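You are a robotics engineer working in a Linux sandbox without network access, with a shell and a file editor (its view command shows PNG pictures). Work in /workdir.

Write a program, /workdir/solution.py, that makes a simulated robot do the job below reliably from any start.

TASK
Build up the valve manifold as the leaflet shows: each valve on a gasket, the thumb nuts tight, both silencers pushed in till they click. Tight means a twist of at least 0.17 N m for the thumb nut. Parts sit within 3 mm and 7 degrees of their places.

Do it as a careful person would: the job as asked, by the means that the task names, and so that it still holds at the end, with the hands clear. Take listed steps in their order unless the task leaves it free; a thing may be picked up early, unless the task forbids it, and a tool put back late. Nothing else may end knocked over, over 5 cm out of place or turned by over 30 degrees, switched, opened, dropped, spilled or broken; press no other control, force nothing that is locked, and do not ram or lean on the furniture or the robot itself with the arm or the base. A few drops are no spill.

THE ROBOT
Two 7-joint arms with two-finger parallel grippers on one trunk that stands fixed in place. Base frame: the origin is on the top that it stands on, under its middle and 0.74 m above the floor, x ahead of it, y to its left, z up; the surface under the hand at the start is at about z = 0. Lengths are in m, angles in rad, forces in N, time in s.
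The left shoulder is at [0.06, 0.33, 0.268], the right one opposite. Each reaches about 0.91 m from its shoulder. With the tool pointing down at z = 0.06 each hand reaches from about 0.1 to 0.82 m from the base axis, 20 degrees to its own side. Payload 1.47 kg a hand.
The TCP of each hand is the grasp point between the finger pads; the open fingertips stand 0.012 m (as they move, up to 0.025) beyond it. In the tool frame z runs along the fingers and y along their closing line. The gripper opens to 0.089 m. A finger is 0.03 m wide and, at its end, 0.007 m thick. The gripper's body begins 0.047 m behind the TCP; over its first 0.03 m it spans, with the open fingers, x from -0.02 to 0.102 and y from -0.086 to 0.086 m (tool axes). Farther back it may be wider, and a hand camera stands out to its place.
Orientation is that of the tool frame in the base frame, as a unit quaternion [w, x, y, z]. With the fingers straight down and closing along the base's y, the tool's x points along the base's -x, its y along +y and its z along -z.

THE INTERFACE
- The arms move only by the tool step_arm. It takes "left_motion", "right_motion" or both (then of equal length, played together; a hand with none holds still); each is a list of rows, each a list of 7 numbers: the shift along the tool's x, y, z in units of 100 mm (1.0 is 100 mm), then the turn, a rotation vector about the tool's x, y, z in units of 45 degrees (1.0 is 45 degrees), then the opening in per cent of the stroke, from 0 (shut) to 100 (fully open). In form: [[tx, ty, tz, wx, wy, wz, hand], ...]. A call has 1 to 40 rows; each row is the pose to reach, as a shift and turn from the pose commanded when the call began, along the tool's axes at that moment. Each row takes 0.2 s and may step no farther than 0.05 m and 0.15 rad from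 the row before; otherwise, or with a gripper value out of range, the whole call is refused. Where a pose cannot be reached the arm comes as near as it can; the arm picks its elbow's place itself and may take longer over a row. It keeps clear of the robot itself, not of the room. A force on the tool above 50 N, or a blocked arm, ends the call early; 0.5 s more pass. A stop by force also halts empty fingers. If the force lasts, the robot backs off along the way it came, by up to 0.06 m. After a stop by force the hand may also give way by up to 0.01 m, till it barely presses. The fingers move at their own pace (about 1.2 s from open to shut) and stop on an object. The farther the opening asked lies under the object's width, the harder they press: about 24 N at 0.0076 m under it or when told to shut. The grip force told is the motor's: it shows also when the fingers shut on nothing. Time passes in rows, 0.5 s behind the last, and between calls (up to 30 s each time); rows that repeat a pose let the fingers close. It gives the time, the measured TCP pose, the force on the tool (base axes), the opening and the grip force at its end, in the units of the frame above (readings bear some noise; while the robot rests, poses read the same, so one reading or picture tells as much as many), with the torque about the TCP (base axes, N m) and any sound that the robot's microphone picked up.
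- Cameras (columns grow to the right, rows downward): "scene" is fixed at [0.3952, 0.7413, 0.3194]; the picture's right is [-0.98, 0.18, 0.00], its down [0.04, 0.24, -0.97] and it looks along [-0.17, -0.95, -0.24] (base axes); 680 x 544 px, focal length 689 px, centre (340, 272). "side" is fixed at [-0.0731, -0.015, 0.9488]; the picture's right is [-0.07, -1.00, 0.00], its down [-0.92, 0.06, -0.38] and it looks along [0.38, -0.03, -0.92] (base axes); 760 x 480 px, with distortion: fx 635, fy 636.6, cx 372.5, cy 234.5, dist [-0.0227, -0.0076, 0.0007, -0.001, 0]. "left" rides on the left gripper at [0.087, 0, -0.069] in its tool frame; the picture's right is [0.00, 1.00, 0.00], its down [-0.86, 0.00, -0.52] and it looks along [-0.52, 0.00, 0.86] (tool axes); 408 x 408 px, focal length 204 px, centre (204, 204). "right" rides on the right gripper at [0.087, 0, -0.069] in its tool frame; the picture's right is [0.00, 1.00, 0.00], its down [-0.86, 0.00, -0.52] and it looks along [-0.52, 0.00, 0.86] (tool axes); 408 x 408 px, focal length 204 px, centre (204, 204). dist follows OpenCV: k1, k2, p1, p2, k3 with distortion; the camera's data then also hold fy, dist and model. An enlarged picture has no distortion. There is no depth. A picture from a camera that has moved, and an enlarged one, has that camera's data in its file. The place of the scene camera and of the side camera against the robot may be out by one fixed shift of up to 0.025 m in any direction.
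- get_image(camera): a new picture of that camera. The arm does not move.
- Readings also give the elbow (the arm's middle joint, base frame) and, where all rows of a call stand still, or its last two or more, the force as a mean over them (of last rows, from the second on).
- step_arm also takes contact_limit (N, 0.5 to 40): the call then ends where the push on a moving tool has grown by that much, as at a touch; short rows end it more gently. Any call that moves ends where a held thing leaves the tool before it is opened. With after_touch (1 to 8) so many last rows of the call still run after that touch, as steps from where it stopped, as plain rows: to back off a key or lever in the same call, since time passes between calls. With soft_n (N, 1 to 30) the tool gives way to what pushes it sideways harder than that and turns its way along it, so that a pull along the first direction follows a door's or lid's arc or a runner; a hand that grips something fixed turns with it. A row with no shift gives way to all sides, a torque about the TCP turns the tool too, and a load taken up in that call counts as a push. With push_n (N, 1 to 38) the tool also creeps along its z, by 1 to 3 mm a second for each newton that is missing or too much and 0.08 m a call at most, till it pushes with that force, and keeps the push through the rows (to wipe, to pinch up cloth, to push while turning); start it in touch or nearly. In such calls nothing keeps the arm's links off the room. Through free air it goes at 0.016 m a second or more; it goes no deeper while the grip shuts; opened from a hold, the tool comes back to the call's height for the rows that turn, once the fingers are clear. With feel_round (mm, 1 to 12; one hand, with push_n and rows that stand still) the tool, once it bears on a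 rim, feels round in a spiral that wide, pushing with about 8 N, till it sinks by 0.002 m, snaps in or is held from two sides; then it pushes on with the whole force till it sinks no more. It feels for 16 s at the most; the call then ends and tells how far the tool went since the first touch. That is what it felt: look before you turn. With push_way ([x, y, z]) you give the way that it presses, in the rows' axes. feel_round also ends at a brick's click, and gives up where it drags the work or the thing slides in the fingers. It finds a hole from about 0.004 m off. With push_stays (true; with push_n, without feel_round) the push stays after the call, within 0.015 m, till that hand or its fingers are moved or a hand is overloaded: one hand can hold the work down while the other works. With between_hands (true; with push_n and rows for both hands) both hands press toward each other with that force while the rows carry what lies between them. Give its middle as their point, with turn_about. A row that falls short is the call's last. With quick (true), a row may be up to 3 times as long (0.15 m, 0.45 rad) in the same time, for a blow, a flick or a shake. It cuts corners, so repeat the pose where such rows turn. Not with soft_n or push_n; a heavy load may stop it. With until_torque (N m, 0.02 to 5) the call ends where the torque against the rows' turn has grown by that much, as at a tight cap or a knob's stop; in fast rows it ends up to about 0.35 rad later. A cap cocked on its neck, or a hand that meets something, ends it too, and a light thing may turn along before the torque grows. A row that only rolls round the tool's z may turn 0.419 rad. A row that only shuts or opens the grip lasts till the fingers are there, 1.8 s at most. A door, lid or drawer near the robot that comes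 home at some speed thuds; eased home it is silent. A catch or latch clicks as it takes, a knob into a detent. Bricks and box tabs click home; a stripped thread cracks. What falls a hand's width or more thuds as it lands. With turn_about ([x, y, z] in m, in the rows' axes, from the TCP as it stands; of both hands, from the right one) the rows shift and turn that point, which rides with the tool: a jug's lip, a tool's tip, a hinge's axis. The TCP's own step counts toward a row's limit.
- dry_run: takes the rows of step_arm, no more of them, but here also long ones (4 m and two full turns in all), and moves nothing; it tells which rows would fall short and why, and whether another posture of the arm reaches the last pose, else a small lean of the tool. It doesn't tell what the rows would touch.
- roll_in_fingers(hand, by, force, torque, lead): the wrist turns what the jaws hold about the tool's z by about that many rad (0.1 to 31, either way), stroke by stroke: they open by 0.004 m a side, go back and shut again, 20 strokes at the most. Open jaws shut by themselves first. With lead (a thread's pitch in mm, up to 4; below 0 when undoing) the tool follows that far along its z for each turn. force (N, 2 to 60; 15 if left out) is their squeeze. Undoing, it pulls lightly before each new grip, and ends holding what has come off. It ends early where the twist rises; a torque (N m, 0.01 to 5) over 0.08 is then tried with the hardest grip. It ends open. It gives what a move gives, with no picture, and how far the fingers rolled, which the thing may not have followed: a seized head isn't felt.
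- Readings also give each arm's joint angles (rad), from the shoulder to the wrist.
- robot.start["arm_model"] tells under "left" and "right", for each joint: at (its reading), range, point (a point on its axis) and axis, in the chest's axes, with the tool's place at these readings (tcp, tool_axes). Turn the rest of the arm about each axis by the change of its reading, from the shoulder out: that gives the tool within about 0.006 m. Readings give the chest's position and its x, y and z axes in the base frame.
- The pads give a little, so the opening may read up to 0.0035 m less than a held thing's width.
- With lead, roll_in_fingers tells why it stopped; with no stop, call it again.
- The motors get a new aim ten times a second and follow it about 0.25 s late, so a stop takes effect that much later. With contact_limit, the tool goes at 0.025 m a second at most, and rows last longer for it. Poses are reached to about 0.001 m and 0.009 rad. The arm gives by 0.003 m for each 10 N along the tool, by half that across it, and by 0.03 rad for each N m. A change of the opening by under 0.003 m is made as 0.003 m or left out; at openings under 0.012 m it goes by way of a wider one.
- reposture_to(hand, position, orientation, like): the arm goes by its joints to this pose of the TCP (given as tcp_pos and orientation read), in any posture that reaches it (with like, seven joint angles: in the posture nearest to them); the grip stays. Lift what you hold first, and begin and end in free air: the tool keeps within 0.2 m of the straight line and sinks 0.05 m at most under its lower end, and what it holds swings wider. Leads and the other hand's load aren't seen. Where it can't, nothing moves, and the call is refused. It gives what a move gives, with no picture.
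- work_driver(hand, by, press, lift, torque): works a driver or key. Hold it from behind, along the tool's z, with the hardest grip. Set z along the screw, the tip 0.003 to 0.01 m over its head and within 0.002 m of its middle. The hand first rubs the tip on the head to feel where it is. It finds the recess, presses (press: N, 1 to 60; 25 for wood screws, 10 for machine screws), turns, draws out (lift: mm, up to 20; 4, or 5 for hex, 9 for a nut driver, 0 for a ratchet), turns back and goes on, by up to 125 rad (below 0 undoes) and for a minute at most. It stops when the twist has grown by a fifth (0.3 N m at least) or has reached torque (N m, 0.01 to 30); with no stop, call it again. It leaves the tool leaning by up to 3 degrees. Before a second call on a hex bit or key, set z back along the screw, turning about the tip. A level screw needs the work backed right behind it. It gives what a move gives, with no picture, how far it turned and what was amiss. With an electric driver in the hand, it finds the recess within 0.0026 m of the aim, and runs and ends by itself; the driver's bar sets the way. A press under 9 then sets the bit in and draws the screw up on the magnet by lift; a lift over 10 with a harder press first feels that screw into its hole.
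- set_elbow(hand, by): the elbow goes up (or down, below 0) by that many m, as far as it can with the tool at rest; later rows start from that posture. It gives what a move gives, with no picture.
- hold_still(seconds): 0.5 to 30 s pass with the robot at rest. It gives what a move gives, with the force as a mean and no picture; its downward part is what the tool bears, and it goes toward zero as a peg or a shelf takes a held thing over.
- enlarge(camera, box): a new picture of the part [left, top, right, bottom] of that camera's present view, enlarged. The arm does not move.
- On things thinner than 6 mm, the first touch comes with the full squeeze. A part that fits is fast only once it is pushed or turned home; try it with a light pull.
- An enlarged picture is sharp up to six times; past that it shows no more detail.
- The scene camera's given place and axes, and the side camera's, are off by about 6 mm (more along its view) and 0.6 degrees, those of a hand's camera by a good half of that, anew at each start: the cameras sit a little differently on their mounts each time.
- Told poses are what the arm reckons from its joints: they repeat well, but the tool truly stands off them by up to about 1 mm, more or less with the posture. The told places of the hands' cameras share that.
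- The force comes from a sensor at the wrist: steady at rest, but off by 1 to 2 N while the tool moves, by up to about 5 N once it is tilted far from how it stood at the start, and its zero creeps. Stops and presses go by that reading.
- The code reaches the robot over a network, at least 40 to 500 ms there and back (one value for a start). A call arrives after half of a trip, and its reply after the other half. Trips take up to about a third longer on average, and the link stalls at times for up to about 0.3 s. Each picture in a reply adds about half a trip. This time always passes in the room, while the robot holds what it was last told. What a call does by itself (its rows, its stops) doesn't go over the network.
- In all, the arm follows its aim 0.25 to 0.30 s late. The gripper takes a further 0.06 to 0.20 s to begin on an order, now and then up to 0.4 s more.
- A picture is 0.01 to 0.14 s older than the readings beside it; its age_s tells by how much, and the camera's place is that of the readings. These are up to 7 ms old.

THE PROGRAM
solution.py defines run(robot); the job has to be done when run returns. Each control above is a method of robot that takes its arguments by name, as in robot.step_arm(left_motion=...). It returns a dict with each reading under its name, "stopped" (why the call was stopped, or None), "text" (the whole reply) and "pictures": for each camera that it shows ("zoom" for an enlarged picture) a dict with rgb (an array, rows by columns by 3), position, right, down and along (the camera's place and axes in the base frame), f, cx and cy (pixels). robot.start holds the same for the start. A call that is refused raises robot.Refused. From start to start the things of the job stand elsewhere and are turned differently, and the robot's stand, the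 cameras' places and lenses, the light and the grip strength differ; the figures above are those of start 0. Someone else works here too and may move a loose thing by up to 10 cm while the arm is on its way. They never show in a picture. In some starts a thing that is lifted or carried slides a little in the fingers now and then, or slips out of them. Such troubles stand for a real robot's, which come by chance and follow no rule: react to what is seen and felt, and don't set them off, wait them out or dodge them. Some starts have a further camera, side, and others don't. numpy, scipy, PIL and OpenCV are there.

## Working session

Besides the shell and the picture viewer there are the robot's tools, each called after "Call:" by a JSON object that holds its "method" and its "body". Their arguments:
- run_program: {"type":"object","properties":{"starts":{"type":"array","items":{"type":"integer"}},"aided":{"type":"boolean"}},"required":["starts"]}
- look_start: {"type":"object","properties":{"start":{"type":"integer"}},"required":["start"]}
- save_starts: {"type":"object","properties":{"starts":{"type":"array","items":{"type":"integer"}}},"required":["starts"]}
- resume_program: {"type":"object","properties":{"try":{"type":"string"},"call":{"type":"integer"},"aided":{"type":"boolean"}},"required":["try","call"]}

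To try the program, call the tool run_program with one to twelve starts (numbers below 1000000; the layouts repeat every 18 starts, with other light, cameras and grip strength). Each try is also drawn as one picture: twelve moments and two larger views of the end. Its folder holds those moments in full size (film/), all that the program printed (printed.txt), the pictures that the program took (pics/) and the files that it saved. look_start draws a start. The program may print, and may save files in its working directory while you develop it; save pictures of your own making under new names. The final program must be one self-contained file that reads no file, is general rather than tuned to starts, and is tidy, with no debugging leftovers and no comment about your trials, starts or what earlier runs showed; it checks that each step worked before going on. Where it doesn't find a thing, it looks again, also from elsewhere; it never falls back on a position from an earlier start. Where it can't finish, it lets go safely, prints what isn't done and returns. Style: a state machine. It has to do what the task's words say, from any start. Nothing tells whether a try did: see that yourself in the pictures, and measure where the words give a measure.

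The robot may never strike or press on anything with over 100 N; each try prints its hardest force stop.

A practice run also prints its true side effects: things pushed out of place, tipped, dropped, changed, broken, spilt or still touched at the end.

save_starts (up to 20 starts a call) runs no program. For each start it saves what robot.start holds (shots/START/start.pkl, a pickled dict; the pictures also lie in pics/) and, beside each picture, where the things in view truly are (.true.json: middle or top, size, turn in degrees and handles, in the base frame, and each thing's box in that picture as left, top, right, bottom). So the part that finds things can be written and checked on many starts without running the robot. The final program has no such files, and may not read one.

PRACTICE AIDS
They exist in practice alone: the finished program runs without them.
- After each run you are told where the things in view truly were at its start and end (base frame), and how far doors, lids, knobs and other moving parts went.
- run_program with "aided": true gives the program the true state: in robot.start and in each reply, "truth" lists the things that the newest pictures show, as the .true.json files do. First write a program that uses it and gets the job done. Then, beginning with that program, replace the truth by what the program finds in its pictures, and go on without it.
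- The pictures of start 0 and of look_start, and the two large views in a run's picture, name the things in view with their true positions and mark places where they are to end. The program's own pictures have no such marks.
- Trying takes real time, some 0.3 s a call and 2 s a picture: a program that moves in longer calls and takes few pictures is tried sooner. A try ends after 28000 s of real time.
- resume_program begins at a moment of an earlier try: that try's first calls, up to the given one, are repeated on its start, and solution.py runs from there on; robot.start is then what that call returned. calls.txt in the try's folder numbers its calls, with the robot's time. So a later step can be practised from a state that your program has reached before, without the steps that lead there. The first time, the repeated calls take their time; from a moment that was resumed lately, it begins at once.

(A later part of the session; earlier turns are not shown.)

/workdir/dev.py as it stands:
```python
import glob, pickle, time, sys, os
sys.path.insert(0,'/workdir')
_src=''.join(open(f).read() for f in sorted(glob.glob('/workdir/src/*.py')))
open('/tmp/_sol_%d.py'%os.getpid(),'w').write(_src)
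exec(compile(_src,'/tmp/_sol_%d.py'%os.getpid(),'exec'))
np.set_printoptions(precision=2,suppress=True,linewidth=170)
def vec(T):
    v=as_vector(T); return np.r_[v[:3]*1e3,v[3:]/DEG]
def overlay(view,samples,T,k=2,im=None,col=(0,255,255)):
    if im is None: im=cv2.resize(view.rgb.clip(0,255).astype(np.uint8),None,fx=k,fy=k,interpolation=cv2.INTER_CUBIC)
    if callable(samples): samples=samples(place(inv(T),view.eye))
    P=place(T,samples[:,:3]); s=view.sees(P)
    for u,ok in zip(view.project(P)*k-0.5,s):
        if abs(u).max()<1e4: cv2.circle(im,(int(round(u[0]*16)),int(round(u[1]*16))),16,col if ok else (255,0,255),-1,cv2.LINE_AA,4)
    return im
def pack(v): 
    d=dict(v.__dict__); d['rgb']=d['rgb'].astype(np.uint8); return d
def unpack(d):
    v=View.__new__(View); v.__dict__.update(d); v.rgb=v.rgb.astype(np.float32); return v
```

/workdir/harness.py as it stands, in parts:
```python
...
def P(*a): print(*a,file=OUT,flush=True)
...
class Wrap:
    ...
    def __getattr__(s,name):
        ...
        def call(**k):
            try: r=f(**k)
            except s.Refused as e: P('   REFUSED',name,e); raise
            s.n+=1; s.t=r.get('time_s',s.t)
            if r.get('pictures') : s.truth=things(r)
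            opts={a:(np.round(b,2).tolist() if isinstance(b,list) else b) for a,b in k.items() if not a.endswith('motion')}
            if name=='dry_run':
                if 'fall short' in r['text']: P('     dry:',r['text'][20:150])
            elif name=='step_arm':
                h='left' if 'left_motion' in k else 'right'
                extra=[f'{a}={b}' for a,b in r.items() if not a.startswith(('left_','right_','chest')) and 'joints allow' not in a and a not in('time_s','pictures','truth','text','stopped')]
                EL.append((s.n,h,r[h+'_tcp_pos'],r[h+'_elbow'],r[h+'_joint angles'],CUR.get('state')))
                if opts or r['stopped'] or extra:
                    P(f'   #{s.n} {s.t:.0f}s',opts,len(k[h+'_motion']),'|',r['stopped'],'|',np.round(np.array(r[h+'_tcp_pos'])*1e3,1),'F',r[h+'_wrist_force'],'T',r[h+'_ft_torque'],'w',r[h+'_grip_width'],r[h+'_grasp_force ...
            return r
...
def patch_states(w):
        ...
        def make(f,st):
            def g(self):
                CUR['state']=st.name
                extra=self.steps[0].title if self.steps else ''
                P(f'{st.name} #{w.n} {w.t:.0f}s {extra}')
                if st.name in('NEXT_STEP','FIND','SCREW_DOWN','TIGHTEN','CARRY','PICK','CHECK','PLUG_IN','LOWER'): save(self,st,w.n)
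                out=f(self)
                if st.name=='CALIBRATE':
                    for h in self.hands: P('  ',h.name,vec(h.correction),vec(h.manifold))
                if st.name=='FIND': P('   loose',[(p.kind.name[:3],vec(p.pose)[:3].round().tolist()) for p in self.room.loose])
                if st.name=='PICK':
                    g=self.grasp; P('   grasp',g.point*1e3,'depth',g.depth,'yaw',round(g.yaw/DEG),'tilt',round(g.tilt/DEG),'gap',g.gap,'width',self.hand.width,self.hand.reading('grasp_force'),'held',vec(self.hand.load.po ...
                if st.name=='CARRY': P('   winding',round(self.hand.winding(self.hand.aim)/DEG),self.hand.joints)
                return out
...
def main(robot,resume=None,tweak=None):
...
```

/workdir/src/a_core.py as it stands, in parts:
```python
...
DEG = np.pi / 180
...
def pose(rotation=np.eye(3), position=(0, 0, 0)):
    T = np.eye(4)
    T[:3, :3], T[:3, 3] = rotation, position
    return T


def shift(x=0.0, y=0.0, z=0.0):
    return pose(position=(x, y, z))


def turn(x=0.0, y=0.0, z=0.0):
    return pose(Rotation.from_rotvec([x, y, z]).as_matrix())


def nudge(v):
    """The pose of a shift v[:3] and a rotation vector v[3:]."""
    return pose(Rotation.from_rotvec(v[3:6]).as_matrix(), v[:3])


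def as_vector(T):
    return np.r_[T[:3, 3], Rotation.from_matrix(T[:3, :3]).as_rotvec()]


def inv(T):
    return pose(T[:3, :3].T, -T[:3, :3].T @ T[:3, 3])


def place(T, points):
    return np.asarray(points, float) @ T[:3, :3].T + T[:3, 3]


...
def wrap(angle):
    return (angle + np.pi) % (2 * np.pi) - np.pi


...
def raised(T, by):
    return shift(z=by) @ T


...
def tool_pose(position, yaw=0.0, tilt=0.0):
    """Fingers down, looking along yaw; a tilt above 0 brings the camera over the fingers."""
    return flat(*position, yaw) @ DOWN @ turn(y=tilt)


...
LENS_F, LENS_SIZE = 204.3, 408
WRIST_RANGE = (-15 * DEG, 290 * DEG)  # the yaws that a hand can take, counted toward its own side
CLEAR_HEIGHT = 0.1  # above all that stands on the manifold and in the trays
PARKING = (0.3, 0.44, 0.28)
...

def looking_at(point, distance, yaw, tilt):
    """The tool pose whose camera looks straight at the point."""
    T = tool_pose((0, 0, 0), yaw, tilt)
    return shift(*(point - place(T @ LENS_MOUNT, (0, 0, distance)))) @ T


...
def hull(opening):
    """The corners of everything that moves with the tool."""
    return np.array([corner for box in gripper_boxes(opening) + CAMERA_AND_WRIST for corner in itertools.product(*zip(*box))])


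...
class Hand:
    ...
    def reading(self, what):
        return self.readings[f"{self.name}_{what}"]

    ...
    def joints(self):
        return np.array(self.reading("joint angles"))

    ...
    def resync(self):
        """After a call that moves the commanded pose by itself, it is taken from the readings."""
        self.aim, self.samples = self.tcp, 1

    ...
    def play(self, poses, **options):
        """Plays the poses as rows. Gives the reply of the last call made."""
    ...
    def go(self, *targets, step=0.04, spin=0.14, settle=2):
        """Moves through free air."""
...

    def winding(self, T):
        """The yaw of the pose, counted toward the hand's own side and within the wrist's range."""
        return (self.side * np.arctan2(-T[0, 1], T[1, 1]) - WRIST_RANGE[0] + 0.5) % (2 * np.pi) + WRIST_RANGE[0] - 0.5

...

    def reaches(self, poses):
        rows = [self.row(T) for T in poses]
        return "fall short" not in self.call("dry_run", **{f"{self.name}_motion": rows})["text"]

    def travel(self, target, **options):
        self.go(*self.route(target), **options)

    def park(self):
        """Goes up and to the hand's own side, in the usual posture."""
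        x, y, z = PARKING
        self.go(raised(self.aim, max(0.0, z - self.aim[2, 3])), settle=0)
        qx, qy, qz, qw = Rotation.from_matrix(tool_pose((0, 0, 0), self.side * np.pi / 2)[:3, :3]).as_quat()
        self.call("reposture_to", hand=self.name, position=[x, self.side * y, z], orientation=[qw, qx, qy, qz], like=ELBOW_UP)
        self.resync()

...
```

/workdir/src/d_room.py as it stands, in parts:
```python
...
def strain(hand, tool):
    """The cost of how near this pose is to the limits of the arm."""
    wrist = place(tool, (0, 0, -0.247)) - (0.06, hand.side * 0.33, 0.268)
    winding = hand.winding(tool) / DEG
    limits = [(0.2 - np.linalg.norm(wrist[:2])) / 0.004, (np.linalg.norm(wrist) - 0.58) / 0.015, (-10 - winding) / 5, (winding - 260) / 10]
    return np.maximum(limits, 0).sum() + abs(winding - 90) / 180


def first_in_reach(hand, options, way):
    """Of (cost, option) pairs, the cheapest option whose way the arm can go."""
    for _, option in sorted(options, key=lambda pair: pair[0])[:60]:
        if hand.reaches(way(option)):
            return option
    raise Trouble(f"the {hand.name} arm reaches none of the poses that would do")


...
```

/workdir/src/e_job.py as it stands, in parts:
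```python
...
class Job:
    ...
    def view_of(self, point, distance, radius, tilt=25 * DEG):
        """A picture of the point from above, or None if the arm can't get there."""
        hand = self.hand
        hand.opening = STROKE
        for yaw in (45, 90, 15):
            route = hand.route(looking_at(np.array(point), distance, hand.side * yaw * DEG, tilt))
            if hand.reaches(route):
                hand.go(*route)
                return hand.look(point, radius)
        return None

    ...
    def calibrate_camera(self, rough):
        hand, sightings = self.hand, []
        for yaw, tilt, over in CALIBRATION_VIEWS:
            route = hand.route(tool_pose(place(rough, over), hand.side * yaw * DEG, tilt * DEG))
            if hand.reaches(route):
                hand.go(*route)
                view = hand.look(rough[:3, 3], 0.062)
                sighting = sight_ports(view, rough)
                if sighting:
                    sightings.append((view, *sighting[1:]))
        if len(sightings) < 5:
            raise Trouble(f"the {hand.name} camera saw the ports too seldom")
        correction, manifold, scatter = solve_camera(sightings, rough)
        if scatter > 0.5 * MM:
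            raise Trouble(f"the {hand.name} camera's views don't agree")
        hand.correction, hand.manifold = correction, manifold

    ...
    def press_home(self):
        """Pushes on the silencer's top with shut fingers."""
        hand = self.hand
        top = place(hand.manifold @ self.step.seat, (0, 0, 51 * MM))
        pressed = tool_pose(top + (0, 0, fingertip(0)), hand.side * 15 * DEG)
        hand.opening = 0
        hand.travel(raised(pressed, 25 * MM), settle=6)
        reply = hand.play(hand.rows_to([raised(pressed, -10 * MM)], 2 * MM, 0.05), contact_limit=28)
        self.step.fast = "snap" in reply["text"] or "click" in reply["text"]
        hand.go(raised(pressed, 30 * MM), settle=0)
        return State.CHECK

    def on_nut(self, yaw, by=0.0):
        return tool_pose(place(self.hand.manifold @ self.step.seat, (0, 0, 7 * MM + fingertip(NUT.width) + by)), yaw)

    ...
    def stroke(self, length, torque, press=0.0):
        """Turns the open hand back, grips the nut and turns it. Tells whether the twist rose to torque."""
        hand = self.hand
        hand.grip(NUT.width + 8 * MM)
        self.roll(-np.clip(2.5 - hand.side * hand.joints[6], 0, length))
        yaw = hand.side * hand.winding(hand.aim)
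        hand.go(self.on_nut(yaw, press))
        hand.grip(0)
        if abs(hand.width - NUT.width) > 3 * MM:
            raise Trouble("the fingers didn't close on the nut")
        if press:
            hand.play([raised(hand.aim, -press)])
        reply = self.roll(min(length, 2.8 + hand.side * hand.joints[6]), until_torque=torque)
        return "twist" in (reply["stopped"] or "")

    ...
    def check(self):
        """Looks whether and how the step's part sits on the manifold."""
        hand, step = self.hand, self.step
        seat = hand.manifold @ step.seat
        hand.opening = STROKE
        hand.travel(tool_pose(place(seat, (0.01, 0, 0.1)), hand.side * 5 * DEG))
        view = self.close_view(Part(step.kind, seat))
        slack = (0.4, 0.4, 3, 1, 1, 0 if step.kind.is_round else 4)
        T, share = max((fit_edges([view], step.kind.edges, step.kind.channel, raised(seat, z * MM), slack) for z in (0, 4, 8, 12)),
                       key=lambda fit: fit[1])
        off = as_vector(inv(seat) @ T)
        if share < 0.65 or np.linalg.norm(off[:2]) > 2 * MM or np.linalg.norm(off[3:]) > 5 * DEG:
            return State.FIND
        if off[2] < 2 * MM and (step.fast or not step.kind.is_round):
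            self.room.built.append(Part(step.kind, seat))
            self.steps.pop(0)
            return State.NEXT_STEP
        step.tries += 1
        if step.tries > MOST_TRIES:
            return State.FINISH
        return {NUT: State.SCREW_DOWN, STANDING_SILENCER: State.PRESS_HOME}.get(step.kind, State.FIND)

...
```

```bash
cd /workdir && cat > elb.py <<'EOF'
import pickle,sys,numpy as np
for d in sys.argv[1:]:
    E=pickle.load(open(d+'/elbow.pkl','rb'))
    for h,sg in(('right',-1),('left',1)):
        best={}
        for n,hh,p,e,q,st in E:
            if hh==h and (st not in best or sg*e[1]>sg*best[st][2][1]): best[st]=(n,np.round(p,2).tolist(),np.round(e,2).tolist(),round(q[6],1))
        print(d,h,*[f'{k}:{v[0]} y{v[2][1]} z{v[2][2]} q7={v[3]};' for k,v in best.items()])
EOF
python3 elb.py runs/019_start*; grep -n "dry:" runs/019_start*/o.txt | cut -c1-200 | head -20; grep -n -B6 -A3 "fell short" runs/019_start20/o.txt | cut -c1-250; grep -h "^SCREW_DOWN\|grasp " runs/019_start2[01]/o.txt | cut -c1-200;  grep -h "follow_load" runs/019_start2[01]/o.txt | cut -c1-200
```

```text
runs/019_start0 right GET_READY:3 y-0.51 z0.51 q7=-2.4; CALIBRATE:29 y-0.35 z0.55 q7=-2.5; FIND:194 y-0.33 z0.56 q7=-2.6; PICK:204 y-0.31 z0.52 q7=-1.5; CARRY:207 y-0.29 z0.56 q7=-0.6; LOWER:211 y-0.29 z0.56 q7=-0.6; CHECK:655 y-0.29 z0.56 q7=-2.2; SCREW_DOWN:215 y-0.29 z0.56 q7=-2.2; RECOVER:653 y-0.31 z0.56 q7=-2.6; FINISH:659 y-0.3 z0.56 q7=-2.3;
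runs/019_start0 left GET_READY:1 y0.36 z0.56 q7=-2.5; CALIBRATE:32 y0.3 z0.56 q7=-1.9; READ_LEAFLET:56 y0.23 z0.52 q7=-1.2; FIND:103 y0.6 z0.38 q7=-1.4; PICK:110 y0.49 z0.48 q7=0.7; CARRY:139 y0.3 z0.56 q7=0.9; LOWER:141 y0.3 z0.56 q7=0.9; CHECK:100 y0.38 z0.46 q7=-1.4; NEXT_STEP:191 y0.27 z0.56 q7=-2.0;
runs/019_start20 right GET_READY:3 y-0.3 z0.56 q7=-2.6; CALIBRATE:6 y-0.31 z0.56 q7=-2.1; FIND:202 y-0.33 z0.56 q7=-2.4; PICK:211 y-0.3 z0.56 q7=-1.5; CARRY:215 y-0.26 z0.53 q7=-0.5; LOWER:222 y-0.27 z0.54 q7=-0.6; CHECK:296 y-0.29 z0.28 q7=-3.1; SCREW_DOWN:231 y-0.28 z0.49 q7=-2.4; RECOVER:297 y-0.29 z0.28 q7=-3.1; FINISH:669 y-0.28 z0.55 q7=-2.7;
runs/019_start20 left GET_READY:1 y0.53 z0.49 q7=-2.3; CALIBRATE:53 y0.35 z0.56 q7=-2.5; READ_LEAFLET:59 y0.28 z0.55 q7=-1.4; FIND:91 y0.38 z0.49 q7=-3.0; PICK:72 y0.29 z0.52 q7=-0.0; CARRY:75 y0.28 z0.55 q7=0.4; LOWER:104 y0.29 z0.56 q7=0.8; CHECK:85 y0.34 z0.56 q7=-2.4; NEXT_STEP:199 y0.28 z0.55 q7=-2.5;
runs/019_start21 right GET_READY:3 y-0.41 z0.55 q7=-2.5; CALIBRATE:29 y-0.34 z0.54 q7=-2.4; FIND:204 y-0.34 z0.51 q7=-2.1; PICK:207 y-0.34 z0.51 q7=-2.1; CARRY:214 y-0.25 z0.55 q7=-0.7; LOWER:219 y-0.27 z0.56 q7=-0.6; CHECK:440 y-0.29 z0.56 q7=-2.0; SCREW_DOWN:225 y-0.3 z0.54 q7=-2.4; RECOVER:512 y-0.3 z0.56 q7=-2.7; FINISH:666 y-0.29 z0.56 q7=-2.1;
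runs/019_start21 left GET_READY:1 y0.4 z0.56 q7=-2.4; CALIBRATE:50 y0.47 z0.46 q7=-1.5; READ_LEAFLET:56 y0.32 z0.52 q7=-0.9; FIND:82 y0.63 z0.25 q7=-1.3; PICK:67 y0.62 z0.31 q7=-1.6; CARRY:73 y0.49 z0.33 q7=-1.4; LOWER:75 y0.49 z0.32 q7=-1.4; CHECK:79 y0.48 z0.36 q7=-1.2; NEXT_STEP:198 y0.32 z0.57 q7=-2.0;
runs/019_start0/o.txt:54:     dry:  short: row 5 (row 5: the arm would meet the robot's body; short by 0.023 m and 0.0 rad; another posture of the arm reaches the la
runs/019_start21/o.txt:13:     dry:  short: row 4 (row 4: the arm would meet the robot's body; short by 0.035 m and 0.0 rad; another posture of the arm reaches the la
runs/019_start21/o.txt:32:     dry:  short: row 7 (row 7: the arm would meet the robot's body; short by 0.023 m and 0.0 rad; another posture of the arm reaches the la
runs/019_start21/o.txt:33:     dry:  short: row 7 (row 7: the arm would meet the robot's body; short by 0.023 m and 0.0 rad; another posture of the arm reaches the la
runs/019_start21/o.txt:34:     dry:  short: row 7 (row 7: the arm would meet the robot's body; short by 0.023 m and 0.0 rad; another posture of the arm reaches the la
runs/019_start21/o.txt:40:     dry:  short: row 3, 4, 5 (row 3: joint 1, 3, 4 at its end (1 is at the shoulder); short by 0.002 m and 0.052 rad; another posture of th
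runs/019_start21/o.txt:41:     dry:  short: row 3, 4, 5 (row 3: joint 1, 3, 4 at its end (1 is at the shoulder); short by 0.002 m and 0.052 rad; another posture of th
runs/019_start21/o.txt:60:     dry:  short: row 7 (row 7: the arm would meet the robot's body; short by 0.034 m and 0.0 rad; another posture of the arm reaches the la
runs/019_start21/o.txt:66:     dry:  short: row 3, 4, 5, 6, 7, 8 (row 3: the arm would meet the robot's body; short by 0.001 m and 0.192 rad; another posture of the a
183-   #287 542s {'until_torque': 0.08} 13 | stopped in row 2 (right hand): the torque grew by the amount asked; the commanded pose is now the measured one | [303.7 111.1  96.8] F [-0.6, -1.2, 0.1] T [-0.01, -0.04, -0.1] w 0.024 27.6 q7 -2.449 stoppe
184-   #292 549s {'until_torque': 0.08} 13 | stopped in row 2 (right hand): the torque grew by the amount asked; the commanded pose is now the measured one | [303.8 111.2  96.8] F [0.1, 0.1, 0.2] T [0.06, 0.01, -0.09] w 0.024 27.9 q7 -2.456 stopped i
185-PRINT SCREW_DOWN: the nut doesn't come to its seat
186-RECOVER #292 549s thumb nut on station 1
187-CHECK #294 552s thumb nut on station 1
188-   #295 554s {} 40 | None | [306.1 110.7 141.9] F [-0.1, -0.2, 0.0] T [0.04, -0.01, -0.01] w 0.0888 0.2 q7 -3.063 right hand out of reach, approached as far as the arm can=row 8 (row 8: joint 7 at its end (1 is at the shoulder); short by 0.001 m 
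189:PRINT CHECK: the right hand fell short of its pose
190-RECOVER #296 556s thumb nut on station 1
191-CHECK #300 564s thumb nut on station 1
192-   truth ('thumb nut', [0.303, 0.11, 0.072], -56.0, 0)
   grasp [268.51 268.27  20.01] depth 0.0045000000000000005 yaw 180 tilt 0 gap 0.006 width 0.026 28.4 held [  0.23  -0.02  22.19 179.79  -0.16  -0.16]
   grasp [268.52 376.46  19.36] depth 0.0045000000000000005 yaw 180 tilt 0 gap 0.006 width 0.026 28.0 held [  0.12  -0.02  22.24 179.87  -0.19  -0.23]
   grasp [268.53 322.53  19.17] depth 0.0045000000000000005 yaw 180 tilt 0 gap 0.006 width 0.026 28.1 held [   0.04   -0.17   21.73 -179.97   -0.21    0.28]
   grasp [356.05 268.15  22.95] depth 0.01 yaw 180 tilt 0 gap 0.006 width 0.026 28.2 held [  0.32  -0.1   32.44 179.83  -0.16  -0.73]
   grasp [356.39 376.69  23.44] depth 0.01 yaw 180 tilt 0 gap 0.006 width 0.026 27.7 held [   0.78   -0.28   32.36 -179.09   -0.1     0.94]
   grasp [356.16 322.27  23.34] depth 0.01 yaw 180 tilt 0 gap 0.006 width 0.026 27.9 held [ -0.46  -0.09  33.46 179.97  -0.25  -0.03]
   grasp [ 330.77 -257.02   16.49] depth 0.006500000000000001 yaw 270 tilt 0 gap 0.004 width 0.0244 28.1 held [  0.13  -0.63  29.91  -0.   179.74   0.41]
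SCREW_DOWN #224 412s thumb nut on station 1
SCREW_DOWN #302 568s thumb nut on station 1
SCREW_DOWN #376 675s thumb nut on station 1
SCREW_DOWN #450 783s thumb nut on station 1
SCREW_DOWN #524 889s thumb nut on station 1
SCREW_DOWN #598 995s thumb nut on station 1
   grasp [210.19 205.06  19.83] depth 0.0045000000000000005 yaw 4 tilt 12 gap 0.006 width 0.0258 27.8 held [ -4.63  -0.15  23.93  -0.01 167.93  -0.2 ]
   grasp [205.81 259.01  20.  ] depth 0.0045000000000000005 yaw 4 tilt 35 gap 0.006 width 0.0258 27.8 held [-11.97  -0.09  23.86  -0.18 145.06   0.18]
   grasp [201.17 312.57  20.98] depth 0.0045000000000000005 yaw 4 tilt 35 gap 0.006 width 0.0258 28.0 held [-11.83   0.16  23.11  -0.1  145.61   0.16]
   grasp [296.94 212.56  23.14] depth 0.01 yaw 4 tilt 0 gap 0.006 width 0.0258 28.3 held [   0.2     0.24   32.96   -0.26 -179.83    0.53]
   grasp [288.57 320.22  22.51] depth 0.01 yaw 4 tilt 0 gap 0.006 width 0.0258 28.1 held [ -0.4   -0.13  33.49   0.21 179.52  -0.52]
   grasp [293.33 266.37  22.3 ] depth 0.01 yaw 4 tilt 0 gap 0.006 width 0.0258 27.7 held [ -0.47  -0.14  33.     0.1  179.53  -0.07]
   grasp [ 247.22 -200.71   17.74] depth 0.006500000000000001 yaw 315 tilt 0 gap 0.004 width 0.0239 27.4 held [   0.13    0.1    30.06   -0.   -179.84   -0.08]
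SCREW_DOWN #221 275s thumb nut on station 1
SCREW_DOWN #293 391s thumb nut on station 1
SCREW_DOWN #367 475s thumb nut on station 1
SCREW_DOWN #441 562s thumb nut on station 1
SCREW_DOWN #515 648s thumb nut on station 1
SCREW_DOWN #589 734s thumb nut on station 1
   fit ['follow_load'] v20 share 0.95 moved [-0.11  0.3  -0.96  0.34  0.15 -0.37] at [268.91 268.56  46.95]
   fit ['follow_load'] v21 share 0.93 moved [-0.36 -0.13 -0.16  0.22  0.33  0.06] at [303.05 109.69  83.29]
   fit ['follow_load'] v22 share 0.90 moved [ 0.17  0.35  0.01  0.19  0.06 -0.04] at [303.36 110.1   84.19]
   fit ['follow_load'] v26 share 1.00 moved [-0.4   0.44 -0.63  0.21  0.1  -0.37] at [268.38 376.4   47.53]
   fit ['follow_load'] v27 share 0.91 moved [-0.06  0.39  0.25  0.08  0.2   0.  ] at [302.48  59.75  83.68]
   fit ['follow_load'] v31 share 1.00 moved [-0.26  0.13 -0.21  0.24  0.14  0.01] at [268.08 322.95  47.46]
   fit ['follow_load'] v32 share 0.94 moved [-0.32  0.19 -0.26  0.11  0.26 -0.1 ] at [302.85   9.21  83.6 ]
   fit ['follow_load'] v36 share 0.95 moved [-0.48  0.14  0.29  0.05  0.17 -0.13] at [355.68 268.24  35.14]
   fit ['follow_load'] v37 share 0.94 moved [ 0.19  0.14 -0.32  0.03  0.01 -0.15] at [303.   110.21  82.42]
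   fit ['follow_load'] v41 share 1.00 moved [-0.31  0.33 -0.63 -0.27  0.39 -0.06] at [357.28 376.82  35.21]
   fit ['follow_load'] v42 share 1.00 moved [-0.28  0.26  0.51 -0.21 -0.06 -0.3 ] at [302.7   60.21  83.92]
   fit ['follow_load'] v46 share 0.99 moved [-0.71  0.39 -0.58 -0.09  0.42 -0.36] at [355.94 322.49  34.46]
   fit ['follow_load'] v47 share 0.92 moved [ 0.64 -0.21  0.09  0.14 -0.14 -0.1 ] at [304.11   9.7   83.25]
   fit ['follow_load'] v51 share 0.94 moved [ 0.35  0.8   0.67 -0.24 -1.62 -0.  ] at [ 330.65 -257.32   35.86]
   fit ['follow_load'] v52 share 0.94 moved [ 0.19 -0.05 -0.28 -0.05  0.3   0.  ] at [303.01 110.48  83.6 ]
   fit ['follow_load'] v19 share 0.97 moved [-0.38  0.5   0.32  0.15 -0.08 -0.08] at [209.78 205.43  48.55]
   fit ['follow_load'] v20 share 0.86 moved [-0.31 -0.25 -2.81 -0.03 -2.91 -0.09] at [252.91  60.4   80.84]
   fit ['follow_load'] v24 share 0.95 moved [-0.04  0.25 -0.15  0.04 -0.37 -0.05] at [205.55 258.95  47.65]
   fit ['follow_load'] v25 share 0.96 moved [-0.3  -0.2  -0.59 -0.05 -0.51  0.15] at [252.33  10.19  83.49]
   fit ['follow_load'] v29 share 0.99 moved [-0.29 -0.07 -0.94  0.03 -0.88 -0.1 ] at [201.66 312.37  48.64]
   fit ['follow_load'] v30 share 0.94 moved [-0.27 -0.34 -0.62  0.02 -0.51  0.07] at [251.78 -39.91  82.84]
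   fit ['follow_load'] v34 share 0.95 moved [ 0.91 -0.51 -0.26  0.12 -0.86 -0.47] at [297.47 212.15  34.47]
   fit ['follow_load'] v35 share 0.97 moved [ 0.66  0.14 -0.18 -0.16 -0.2  -0.02] at [253.67  60.28  83.19]
   fit ['follow_load'] v39 share 0.96 moved [ 0.38  0.15 -0.04 -0.15 -0.29 -0.55] at [289.51 319.81  34.17]
   fit ['follow_load'] v40 share 0.94 moved [-0.54  0.07 -2.03 -0.1   2.67 -0.04] at [252.27  10.08  81.03]
   fit ['follow_load'] v44 share 0.94 moved [-0.37  0.37  0.16 -0.08 -0.27 -0.33] at [293.18 266.61  35.26]
   fit ['follow_load'] v45 share 0.91 moved [ 0.41 -0.17 -0.27  0.07 -0.05 -0.08] at [253.12 -40.23  83.99]
   fit ['follow_load'] v49 share 0.92 moved [-0.18  0.4  -0.22 -0.12 -1.11 -0.  ] at [ 247.37 -199.87   36.62]
   fit ['follow_load'] v50 share 0.92 moved [ 0.06 -0.09  0.01  0.05 -0.18  0.  ] at [252.62  59.95  83.74]
```

```bash
cd /workdir && cat > solution.py <<'EOF'
exec(open('/workdir/harness.py').read())
def run(robot):
    w=Wrap(robot); job=Job(w); R=job.right; L=job.left
    def S(tag): P(tag,round(w.t,1),np.round(R.tcp[:3,3],3).tolist(),R.reading('elbow'),R.joints)
    def up(): r=R.call('set_elbow',hand='right',by=0.3); P('     ',r['text'][-200:].replace('\n','|')); S('   up')
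    def roll(a):
        n=int(abs(a)/0.41)+1; R.play([R.aim@turn(z=a*(i+1)/n) for i in range(n)])
    L.park(); R.park(); S('park')
    R.go(tool_pose((0.3,-0.3,0.13),-90*DEG)); S('tray')
    roll(2.5); S('roll+'); roll(-3.5); S('roll-'); roll(1.0); S('roll+')
    for y in (-150,-230,-150,-90,-30,-90):
        R.go(tool_pose((0.3,-0.3,0.13),y*DEG)); S(f'slow {y}')
    up()
    R.go(tool_pose((0.3,0.1,0.13),-90*DEG)); S('across'); up()
    R.go(tool_pose((0.3,-0.3,0.13),-90*DEG)); S('back'); up()
    R.go(tool_pose((0.3,0.1,0.13),-200*DEG)); S('across+turn'); up()
    R.go(tool_pose((0.3,-0.3,0.13),-40*DEG)); S('back+turn'); up()
    R.go(tool_pose((0.3,0.1,0.13),0*DEG)); S('across const twist'); up()
    R.go(tool_pose((0.3,-0.3,0.13),-60*DEG)); S('back const twist'); up()
    R.go(tool_pose((0.3,-0.3,0.13),-90*DEG,55*DEG)); S('slant'); up()
    R.go(tool_pose((0.3,-0.3,0.13),-90*DEG,0*DEG)); S('unslant'); up()
    R.go(tool_pose((0.3,0.0,0.15),-90*DEG,-35*DEG)); S('back slant'); up()
    R.park(); S('park')
EOF
```

```text
(no output)
```

Call:
{"method": "run_program", "body": {"starts": [19], "aided": true}}

```text
start 19: the program ran to its end; ended at 78 s after 35 calls; force stops 0; side effects: none; picture: runs/020_start19/film.png
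truly, at the start (base frame, m): valve gasket middle [0.266, 0.178, 0.019], turned -90.0 degrees; solenoid valve middle [0.366, 0.07, 0.019], turned -90.0 degrees; valve gasket middle [0.267, 0.124, 0.019], turned -90.0 degrees; solenoid valve middle [0.365, 0.178, 0.019], turned -90.0 degrees; valve gasket middle [0.267, 0.07, 0.019], turned -90.0 degrees; solenoid valve middle [0.366, 0.124, 0.019], turned -90.0 degrees; thumb nut middle [0.264, -0.347, 0.013], turned 93.0 degrees; thumb nut middle [0.277, -0.392, 0.013], turned 51.0 degrees; thumb nut middle [0.269, -0.455, 0.013], turned 93.0 degrees; silencer middle [0.319, -0.351, 0.013], turned -148.0 degrees; silencer middle [0.338, -0.428, 0.033], turned 93.0 degrees; leaflet middle [0.538, -0.14, 0.133], turned -90.0 degrees; blue t-shirt middle [0.302, -0.669, 0.04], its own corners (two of the hem, then the upper outer ends) [[0.347, -0.728, 0.006], [0.299, -0.692, 0.005], [0.309, -0.57, 0.005], [0.385, -0.708, 0.005]], the middle of its top edge [0.295, -0.644, 0.061], 17% lying open; shirt basket middle [0.3, -0.665, 0.025], turned -90.0 degrees; grey valve tray middle [0.322, 0.124, 0.009], turned -90.0 degrees; valve manifold middle [0.303, -0.14, 0.038], turned -90.0 degrees
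truly, at the end (base frame, m): valve gasket middle [0.266, 0.178, 0.019], turned -90.0 degrees; solenoid valve middle [0.366, 0.07, 0.019], turned -90.0 degrees; valve gasket middle [0.267, 0.124, 0.019], turned -90.0 degrees; solenoid valve middle [0.365, 0.178, 0.019], turned -90.0 degrees; valve gasket middle [0.267, 0.07, 0.019], turned -90.0 degrees; solenoid valve middle [0.366, 0.124, 0.019], turned -90.0 degrees; thumb nut middle [0.264, -0.347, 0.013], turned 93.0 degrees; thumb nut middle [0.277, -0.392, 0.013], turned 51.0 degrees; thumb nut middle [0.269, -0.455, 0.013], turned 93.0 degrees; silencer middle [0.319, -0.351, 0.013], turned -148.0 degrees; silencer middle [0.338, -0.428, 0.033], turned 93.0 degrees; orange t-shirt middle [0.302, 0.391, 0.04], its own corners (two of the hem, then the upper outer ends) [[0.346, 0.332, 0.006], [0.298, 0.368, 0.005], [0.308, 0.49, 0.005], [0.385, 0.352, 0.005]], the middle of its top edge [0.295, 0.416, 0.061], 17% lying open; shirt basket middle [0.3, 0.395, 0.025], turned -90.0 degrees; yellow parts tray middle [0.302, -0.4, 0.011], turned -87.0 degrees; blue t-shirt middle [0.302, -0.669, 0.04], its own corners (two of the hem, then the upper outer ends) [[0.347, -0.728, 0.006], [0.299, -0.692, 0.005], [0.309, -0.57, 0.005], [0.385, -0.708, 0.005]], the middle of its top edge [0.295, -0.644, 0.061], 17% lying open; shirt basket middle [0.3, -0.665, 0.025], turned -90.0 degrees
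```

```bash
cd /workdir && cut -c1-260 runs/020_start19/o.txt | grep -v "^      "; grep "^      " runs/020_start19/o.txt | head -3
```

```text
park 8.9 [0.3, -0.44, 0.28] [-0.0891, -0.262, 0.517] [-0.43 -0.76  0.    2.52 -0.    1.38 -2.  ]
tray 11.1 [0.3, -0.3, 0.13] [-0.0969, -0.2838, 0.5169] [-0.18 -0.75  0.33  2.93  0.28  0.95 -1.67]
roll+ 13.4 [0.3, -0.3, 0.13] [-0.092, -0.159, 0.459] [-0.67 -0.99  0.83  2.89  0.74  1.17  0.47]
roll- 15.8 [0.3, -0.3, 0.131] [-0.095, -0.3248, 0.5219] [ 0.01 -0.72  0.13  2.94  0.11  0.93 -2.54]
roll+ 17.1 [0.3, -0.3, 0.13] [-0.0982, -0.2811, 0.5162] [-0.19 -0.75  0.35  2.93  0.29  0.95 -1.67]
slow -150 19.7 [0.3, -0.3, 0.13] [-0.0988, -0.2359, 0.502] [-0.38 -0.81  0.56  2.92  0.47  1.01 -0.77]
slow -230 22.8 [0.3, -0.3, 0.13] [-0.0919, -0.1632, 0.461] [-0.66 -0.98  0.83  2.89  0.73  1.16  0.41]
slow -150 25.8 [0.3, -0.3, 0.13] [-0.0969, -0.234, 0.5021] [-0.4  -0.81  0.57  2.92  0.48  1.01 -0.78]
slow -90 28.5 [0.3, -0.3, 0.13] [-0.0968, -0.2841, 0.517] [-0.18 -0.74  0.34  2.93  0.28  0.95 -1.66]
slow -30 31.1 [0.3, -0.3, 0.13] [-0.0952, -0.3261, 0.5219] [ 0.01 -0.72  0.12  2.94  0.11  0.92 -2.57]
slow -90 33.8 [0.3, -0.3, 0.13] [-0.0989, -0.2831, 0.5151] [-0.18 -0.76  0.34  2.94  0.29  0.95 -1.67]
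   up 34.9 [0.3, -0.3, 0.13] [-0.0969, -0.3099, 0.5199] [-0.06 -0.73  0.2   2.94  0.17  0.93 -1.58]
across 38.0 [0.301, 0.1, 0.13] [0.162, -0.2609, 0.5389] [ 0.27  0.29  0.83  2.09 -0.28  0.88 -0.31]
   up 39.2 [0.3, 0.1, 0.13] [0.1391, -0.249, 0.5429] [ 0.57  0.23  0.51  2.09 -0.14  0.86 -0.41]
back 42.2 [0.3, -0.3, 0.13] [-0.091, -0.36, 0.5229] [ 0.17 -0.72 -0.06  2.94 -0.04  0.92 -1.41]
   up 43.2 [0.3, -0.3, 0.13] [-0.091, -0.36, 0.5229] [ 0.18 -0.72 -0.06  2.94 -0.04  0.92 -1.41]
across+turn 47.0 [0.301, 0.1, 0.13] [0.1571, -0.2601, 0.5399] [ 0.31  0.27  0.78  2.09 -0.24  0.87  1.58]
   up 48.4 [0.301, 0.1, 0.13] [0.126, -0.2431, 0.545] [ 0.79  0.2   0.28  2.1  -0.07  0.85  1.45]
back+turn 53.5 [0.3, -0.3, 0.13] [-0.0728, -0.452, 0.505] [ 0.6  -0.8  -0.52  2.92 -0.44  0.99 -1.97]
   up 54.6 [0.3, -0.3, 0.13] [-0.0859, -0.3918, 0.5199] [ 0.33 -0.73 -0.23  2.94 -0.19  0.93 -2.17]
across const twist 57.7 [0.3, 0.1, 0.13] [0.1219, -0.2399, 0.545] [ 0.88  0.2   0.19  2.1  -0.05  0.85 -2.05]
   up 58.6 [0.3, 0.1, 0.13] [0.1209, -0.2401, 0.5451] [ 0.88  0.2   0.19  2.1  -0.05  0.85 -2.05]
back const twist 61.7 [0.3, -0.3, 0.13] [-0.087, -0.3859, 0.5212] [ 0.3  -0.73 -0.2   2.94 -0.16  0.93 -1.85]
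   up 62.6 [0.3, -0.3, 0.13] [-0.087, -0.385, 0.521] [ 0.3  -0.73 -0.19  2.94 -0.16  0.93 -1.85]
slant 65.2 [0.3, -0.3, 0.13] [-0.0212, -0.4207, 0.54] [ 0.46 -0.48 -1.07  2.81  0.46  1.11 -2.34]
   up 66.4 [0.3, -0.3, 0.13] [0.0072, -0.3802, 0.5569] [ 0.21 -0.34 -0.81  2.79  0.61  1.2  -2.48]
unslant 68.8 [0.3, -0.3, 0.13] [-0.096, -0.332, 0.5221] [ 0.04 -0.73  0.09  2.94  0.08  0.92 -1.5 ]
   up 69.8 [0.3, -0.3, 0.13] [-0.0951, -0.3319, 0.5219] [ 0.04 -0.73  0.09  2.94  0.08  0.92 -1.5 ]
back slant 72.4 [0.3, 0.001, 0.15] [0.1991, -0.2371, 0.5139] [ 0.35  0.47  0.87  1.85 -0.52  1.62 -0.15]
   up 74.0 [0.3, -0.0, 0.15] [0.1269, -0.205, 0.53] [ 1.06  0.32  0.04  1.87 -0.27  1.51 -0.37]
park 78.0 [0.3, -0.44, 0.279] [-0.089, -0.262, 0.5169] [-0.43 -0.76  0.    2.52  0.    1.37 -2.  ]
      bow: [-0.0969, -0.3099, 0.5199]|right hand out of reach, approached as far as the arm can: row 1|chest position: [0.0001, 0.0001, 0.268]|chest axes: [[1.0, 0.0, 0.0], [0.0, 1.0, 0.0], [0.0, 0.0, 1.0]]
      elbow: [0.1391, -0.249, 0.5429]|right hand out of reach, approached as far as the arm can: row 1|chest position: [0.0001, 0.0001, 0.268]|chest axes: [[1.0, 0.0, 0.0], [0.0, 1.0, 0.0], [0.0, 0.0, 1.0]]
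      _elbow: [-0.091, -0.36, 0.5229]|right hand out of reach, approached as far as the arm can: row 1|chest position: [0.0001, 0.0001, 0.268]|chest axes: [[1.0, 0.0, 0.0], [0.0, 1.0, 0.0], [0.0, 0.0, 1.0]]
```

```bash
cd /workdir && for d in runs/01[456]_start*; do echo $d $(grep "^grip" $d/o.txt | tr '\n' ' '); done; python3 - <<'EOF'
s=open('/workdir/src/a_core.py').read()
s=s.replace('''WRIST_RANGE = (-15 * DEG, 290 * DEG)  # the yaws that a hand can take, counted toward its own side
''','''SHOULDER, WRIST_LENGTH = np.array([0.06, 0.33, 0.268]), 0.247
''')
s=s.replace('''def looking_at(''','''def tool_yaw(T):
    return np.arctan2(-T[0, 1], T[1, 1])


def looking_at(''')
a=s.index('    def winding('); b=s.index('    def reaches(')
s=s[:a]+'''    def wrist(self, T):
        """Where the wrist is in this pose, seen from the shoulder."""
        return place(T, (0, 0, -WRIST_LENGTH)) - SHOULDER * (1, self.side, 1)

    def twist(self, T):
        """About where the last joint stands in this pose, with the elbow up."""
        x, y, _ = self.wrist(T)
        return wrap(self.side * (tool_yaw(T) - np.arctan2(y, x)) - np.pi)

    def route(self, target, start=None):
        """Poses that lead up, across above all parts, and down to the target; the wrist turns the way its joint allows."""
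        joint = self.joints[6] if start is None else self.twist(start)
        start = self.aim if start is None else start
        swing = wrap(tool_yaw(target) - tool_yaw(start))
        (x0, y0, _), (x1, y1, _) = self.wrist(start), self.wrist(target)
        joint += wrap(self.twist(start) - joint) + self.side * (swing - np.arctan2(y1, x1) + np.arctan2(y0, x0))
        if abs(joint) > np.pi + 0.1:
            swing -= self.side * np.sign(joint) * 2 * np.pi
        first = pose(start[:3, :3])
        tilt = as_vector(inv(first) @ turn(z=-swing) @ pose(target[:3, :3]))
        way = [shift(*((1 - s) * start[:3, 3] + s * target[:3, 3])) @ turn(z=s * swing) @ first @ nudge(s * tilt)
               for s in np.linspace(0, 1, int(max(abs(swing), np.linalg.norm(tilt)) / 0.7) + 2)]
        bulk = np.vstack([hull(self.opening)] + ([self.load.points] if self.load else []))
        return [raised(T, max(0.0, CLEAR_HEIGHT - place(T, bulk)[:, 2].min())) for T in way] + [target]

'''+s[b:]
s=s.replace('''    def travel(self, target, **options):
        self.go(*self.route(target), **options)
''','''    def travel(self, target, settle=2):
        """Goes along the route. The elbow wanders as the wrist turns, so it is brought up again on the way."""
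        route = self.route(target)
        while len(route) > 4:
            self.go(*route[:3], settle=0)
            self.mind_elbow()
            route = route[3:]
        self.go(*route, settle=settle)
        if self.mind_elbow():
            self.go(target, settle=settle)

    def mind_elbow(self):
        _, y, z = self.reading("elbow")
        astray = z < 0.5 or self.side * y > 0.4
        if astray:
            self.call("set_elbow", hand=self.name, by=0.3)
            self.resync()
        return astray
''')
open('/workdir/src/a_core.py','w').write(s)
s=open('/workdir/src/d_room.py').read()
a=s.index('    wrist = place(tool'); b=s.index('def first_in_reach')
s=s[:a]+'''    wrist, twist = hand.wrist(tool), abs(hand.twist(tool))
    limits = [(0.2 - np.linalg.norm(wrist[:2])) / 0.004, (np.linalg.norm(wrist) - 0.58) / 0.015, (twist - 2.4) / 0.2]
    return np.maximum(limits, 0).sum() + twist / 6


'''+s[b:]
open('/workdir/src/d_room.py','w').write(s)
s=open('/workdir/src/e_job.py').read()
s=s.replace('''        for yaw in (45, 90, 15):
            route = hand.route(looking_at(np.array(point), distance, hand.side * yaw * DEG, tilt))
            if hand.reaches(route):
                hand.go(*route)
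''','''        for yaw in (60, 20, 100):
            target = looking_at(np.array(point), distance, hand.side * yaw * DEG, tilt)
            if hand.reaches(hand.route(target)):
                hand.travel(target)
''')
s=s.replace('''            route = hand.route(tool_pose(place(rough, over), hand.side * yaw * DEG, tilt * DEG))
            if hand.reaches(route):
                hand.go(*route)
''','''            target = tool_pose(place(rough, over), hand.side * yaw * DEG, tilt * DEG)
            if hand.reaches(hand.route(target)):
                hand.travel(target)
''')
s=s.replace('''        yaw = hand.side * hand.winding(hand.aim)
        hand.go(self.on_nut(yaw, press))''','''        hand.go(self.on_nut(tool_yaw(hand.aim), press))''')
s=s.replace('"twist" in (reply','"torque" in (reply')
s=s.replace("hand.side * 5 * DEG))","hand.side * 30 * DEG))").replace("hand.side * 15 * DEG)","hand.side * 60 * DEG)")
open('/workdir/src/e_job.py','w').write(s)
s=open('/workdir/harness.py').read()
s=s.replace("P('   winding',round(self.hand.winding(self.hand.aim)/DEG),self.hand.joints)","P('   yaw',round(tool_yaw(self.hand.aim)/DEG),self.hand.joints)")
s=s.replace("'|',r['stopped'],'|'","'|',r['stopped'] and r['stopped'].split(';')[0].replace('stopped in ','').replace('the force on the tool changed by as much as was asked','TOUCH').replace('the torque grew by the amount asked','TORQUE').replace(f' ({h} hand)',''),'|'")
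s=s.replace("and 'joints allow' not in a","and 'joints allow' not in a and not a.startswith('stopped in')")
open('/workdir/harness.py','w').write(s)
EOF
cat > solution.py <<'EOF'
exec(open('/workdir/harness.py').read())
def run(robot): main(robot)
EOF
```

```text
runs/014_start19 grip 18.0 grip 22.5
runs/014_start20 grip 18.1 grip 18.2
runs/015_start19 grip 17.7 grip 21.5
runs/015_start20 grip 18.1 grip 18.1
runs/015_start21 grip 20.4 grip 20.7
runs/015_start22 grip 22.8 grip 22.1
runs/016_start23 grip 21.4 grip 21.3 grip 22.0
runs/016_start24 grip 18.1 grip 18.1 grip 22.2
runs/016_start25 grip 23.1 grip 22.4 grip 20.9
runs/016_start26 grip 22.6 grip 22.7 grip 19.8
runs/016_start27 grip 19.7 grip 18.9 grip 15.8
runs/016_start28 grip 21.7 grip 21.1 grip 22.4
runs/016_start29 grip 22.5 grip 23.2 grip 22.0
```

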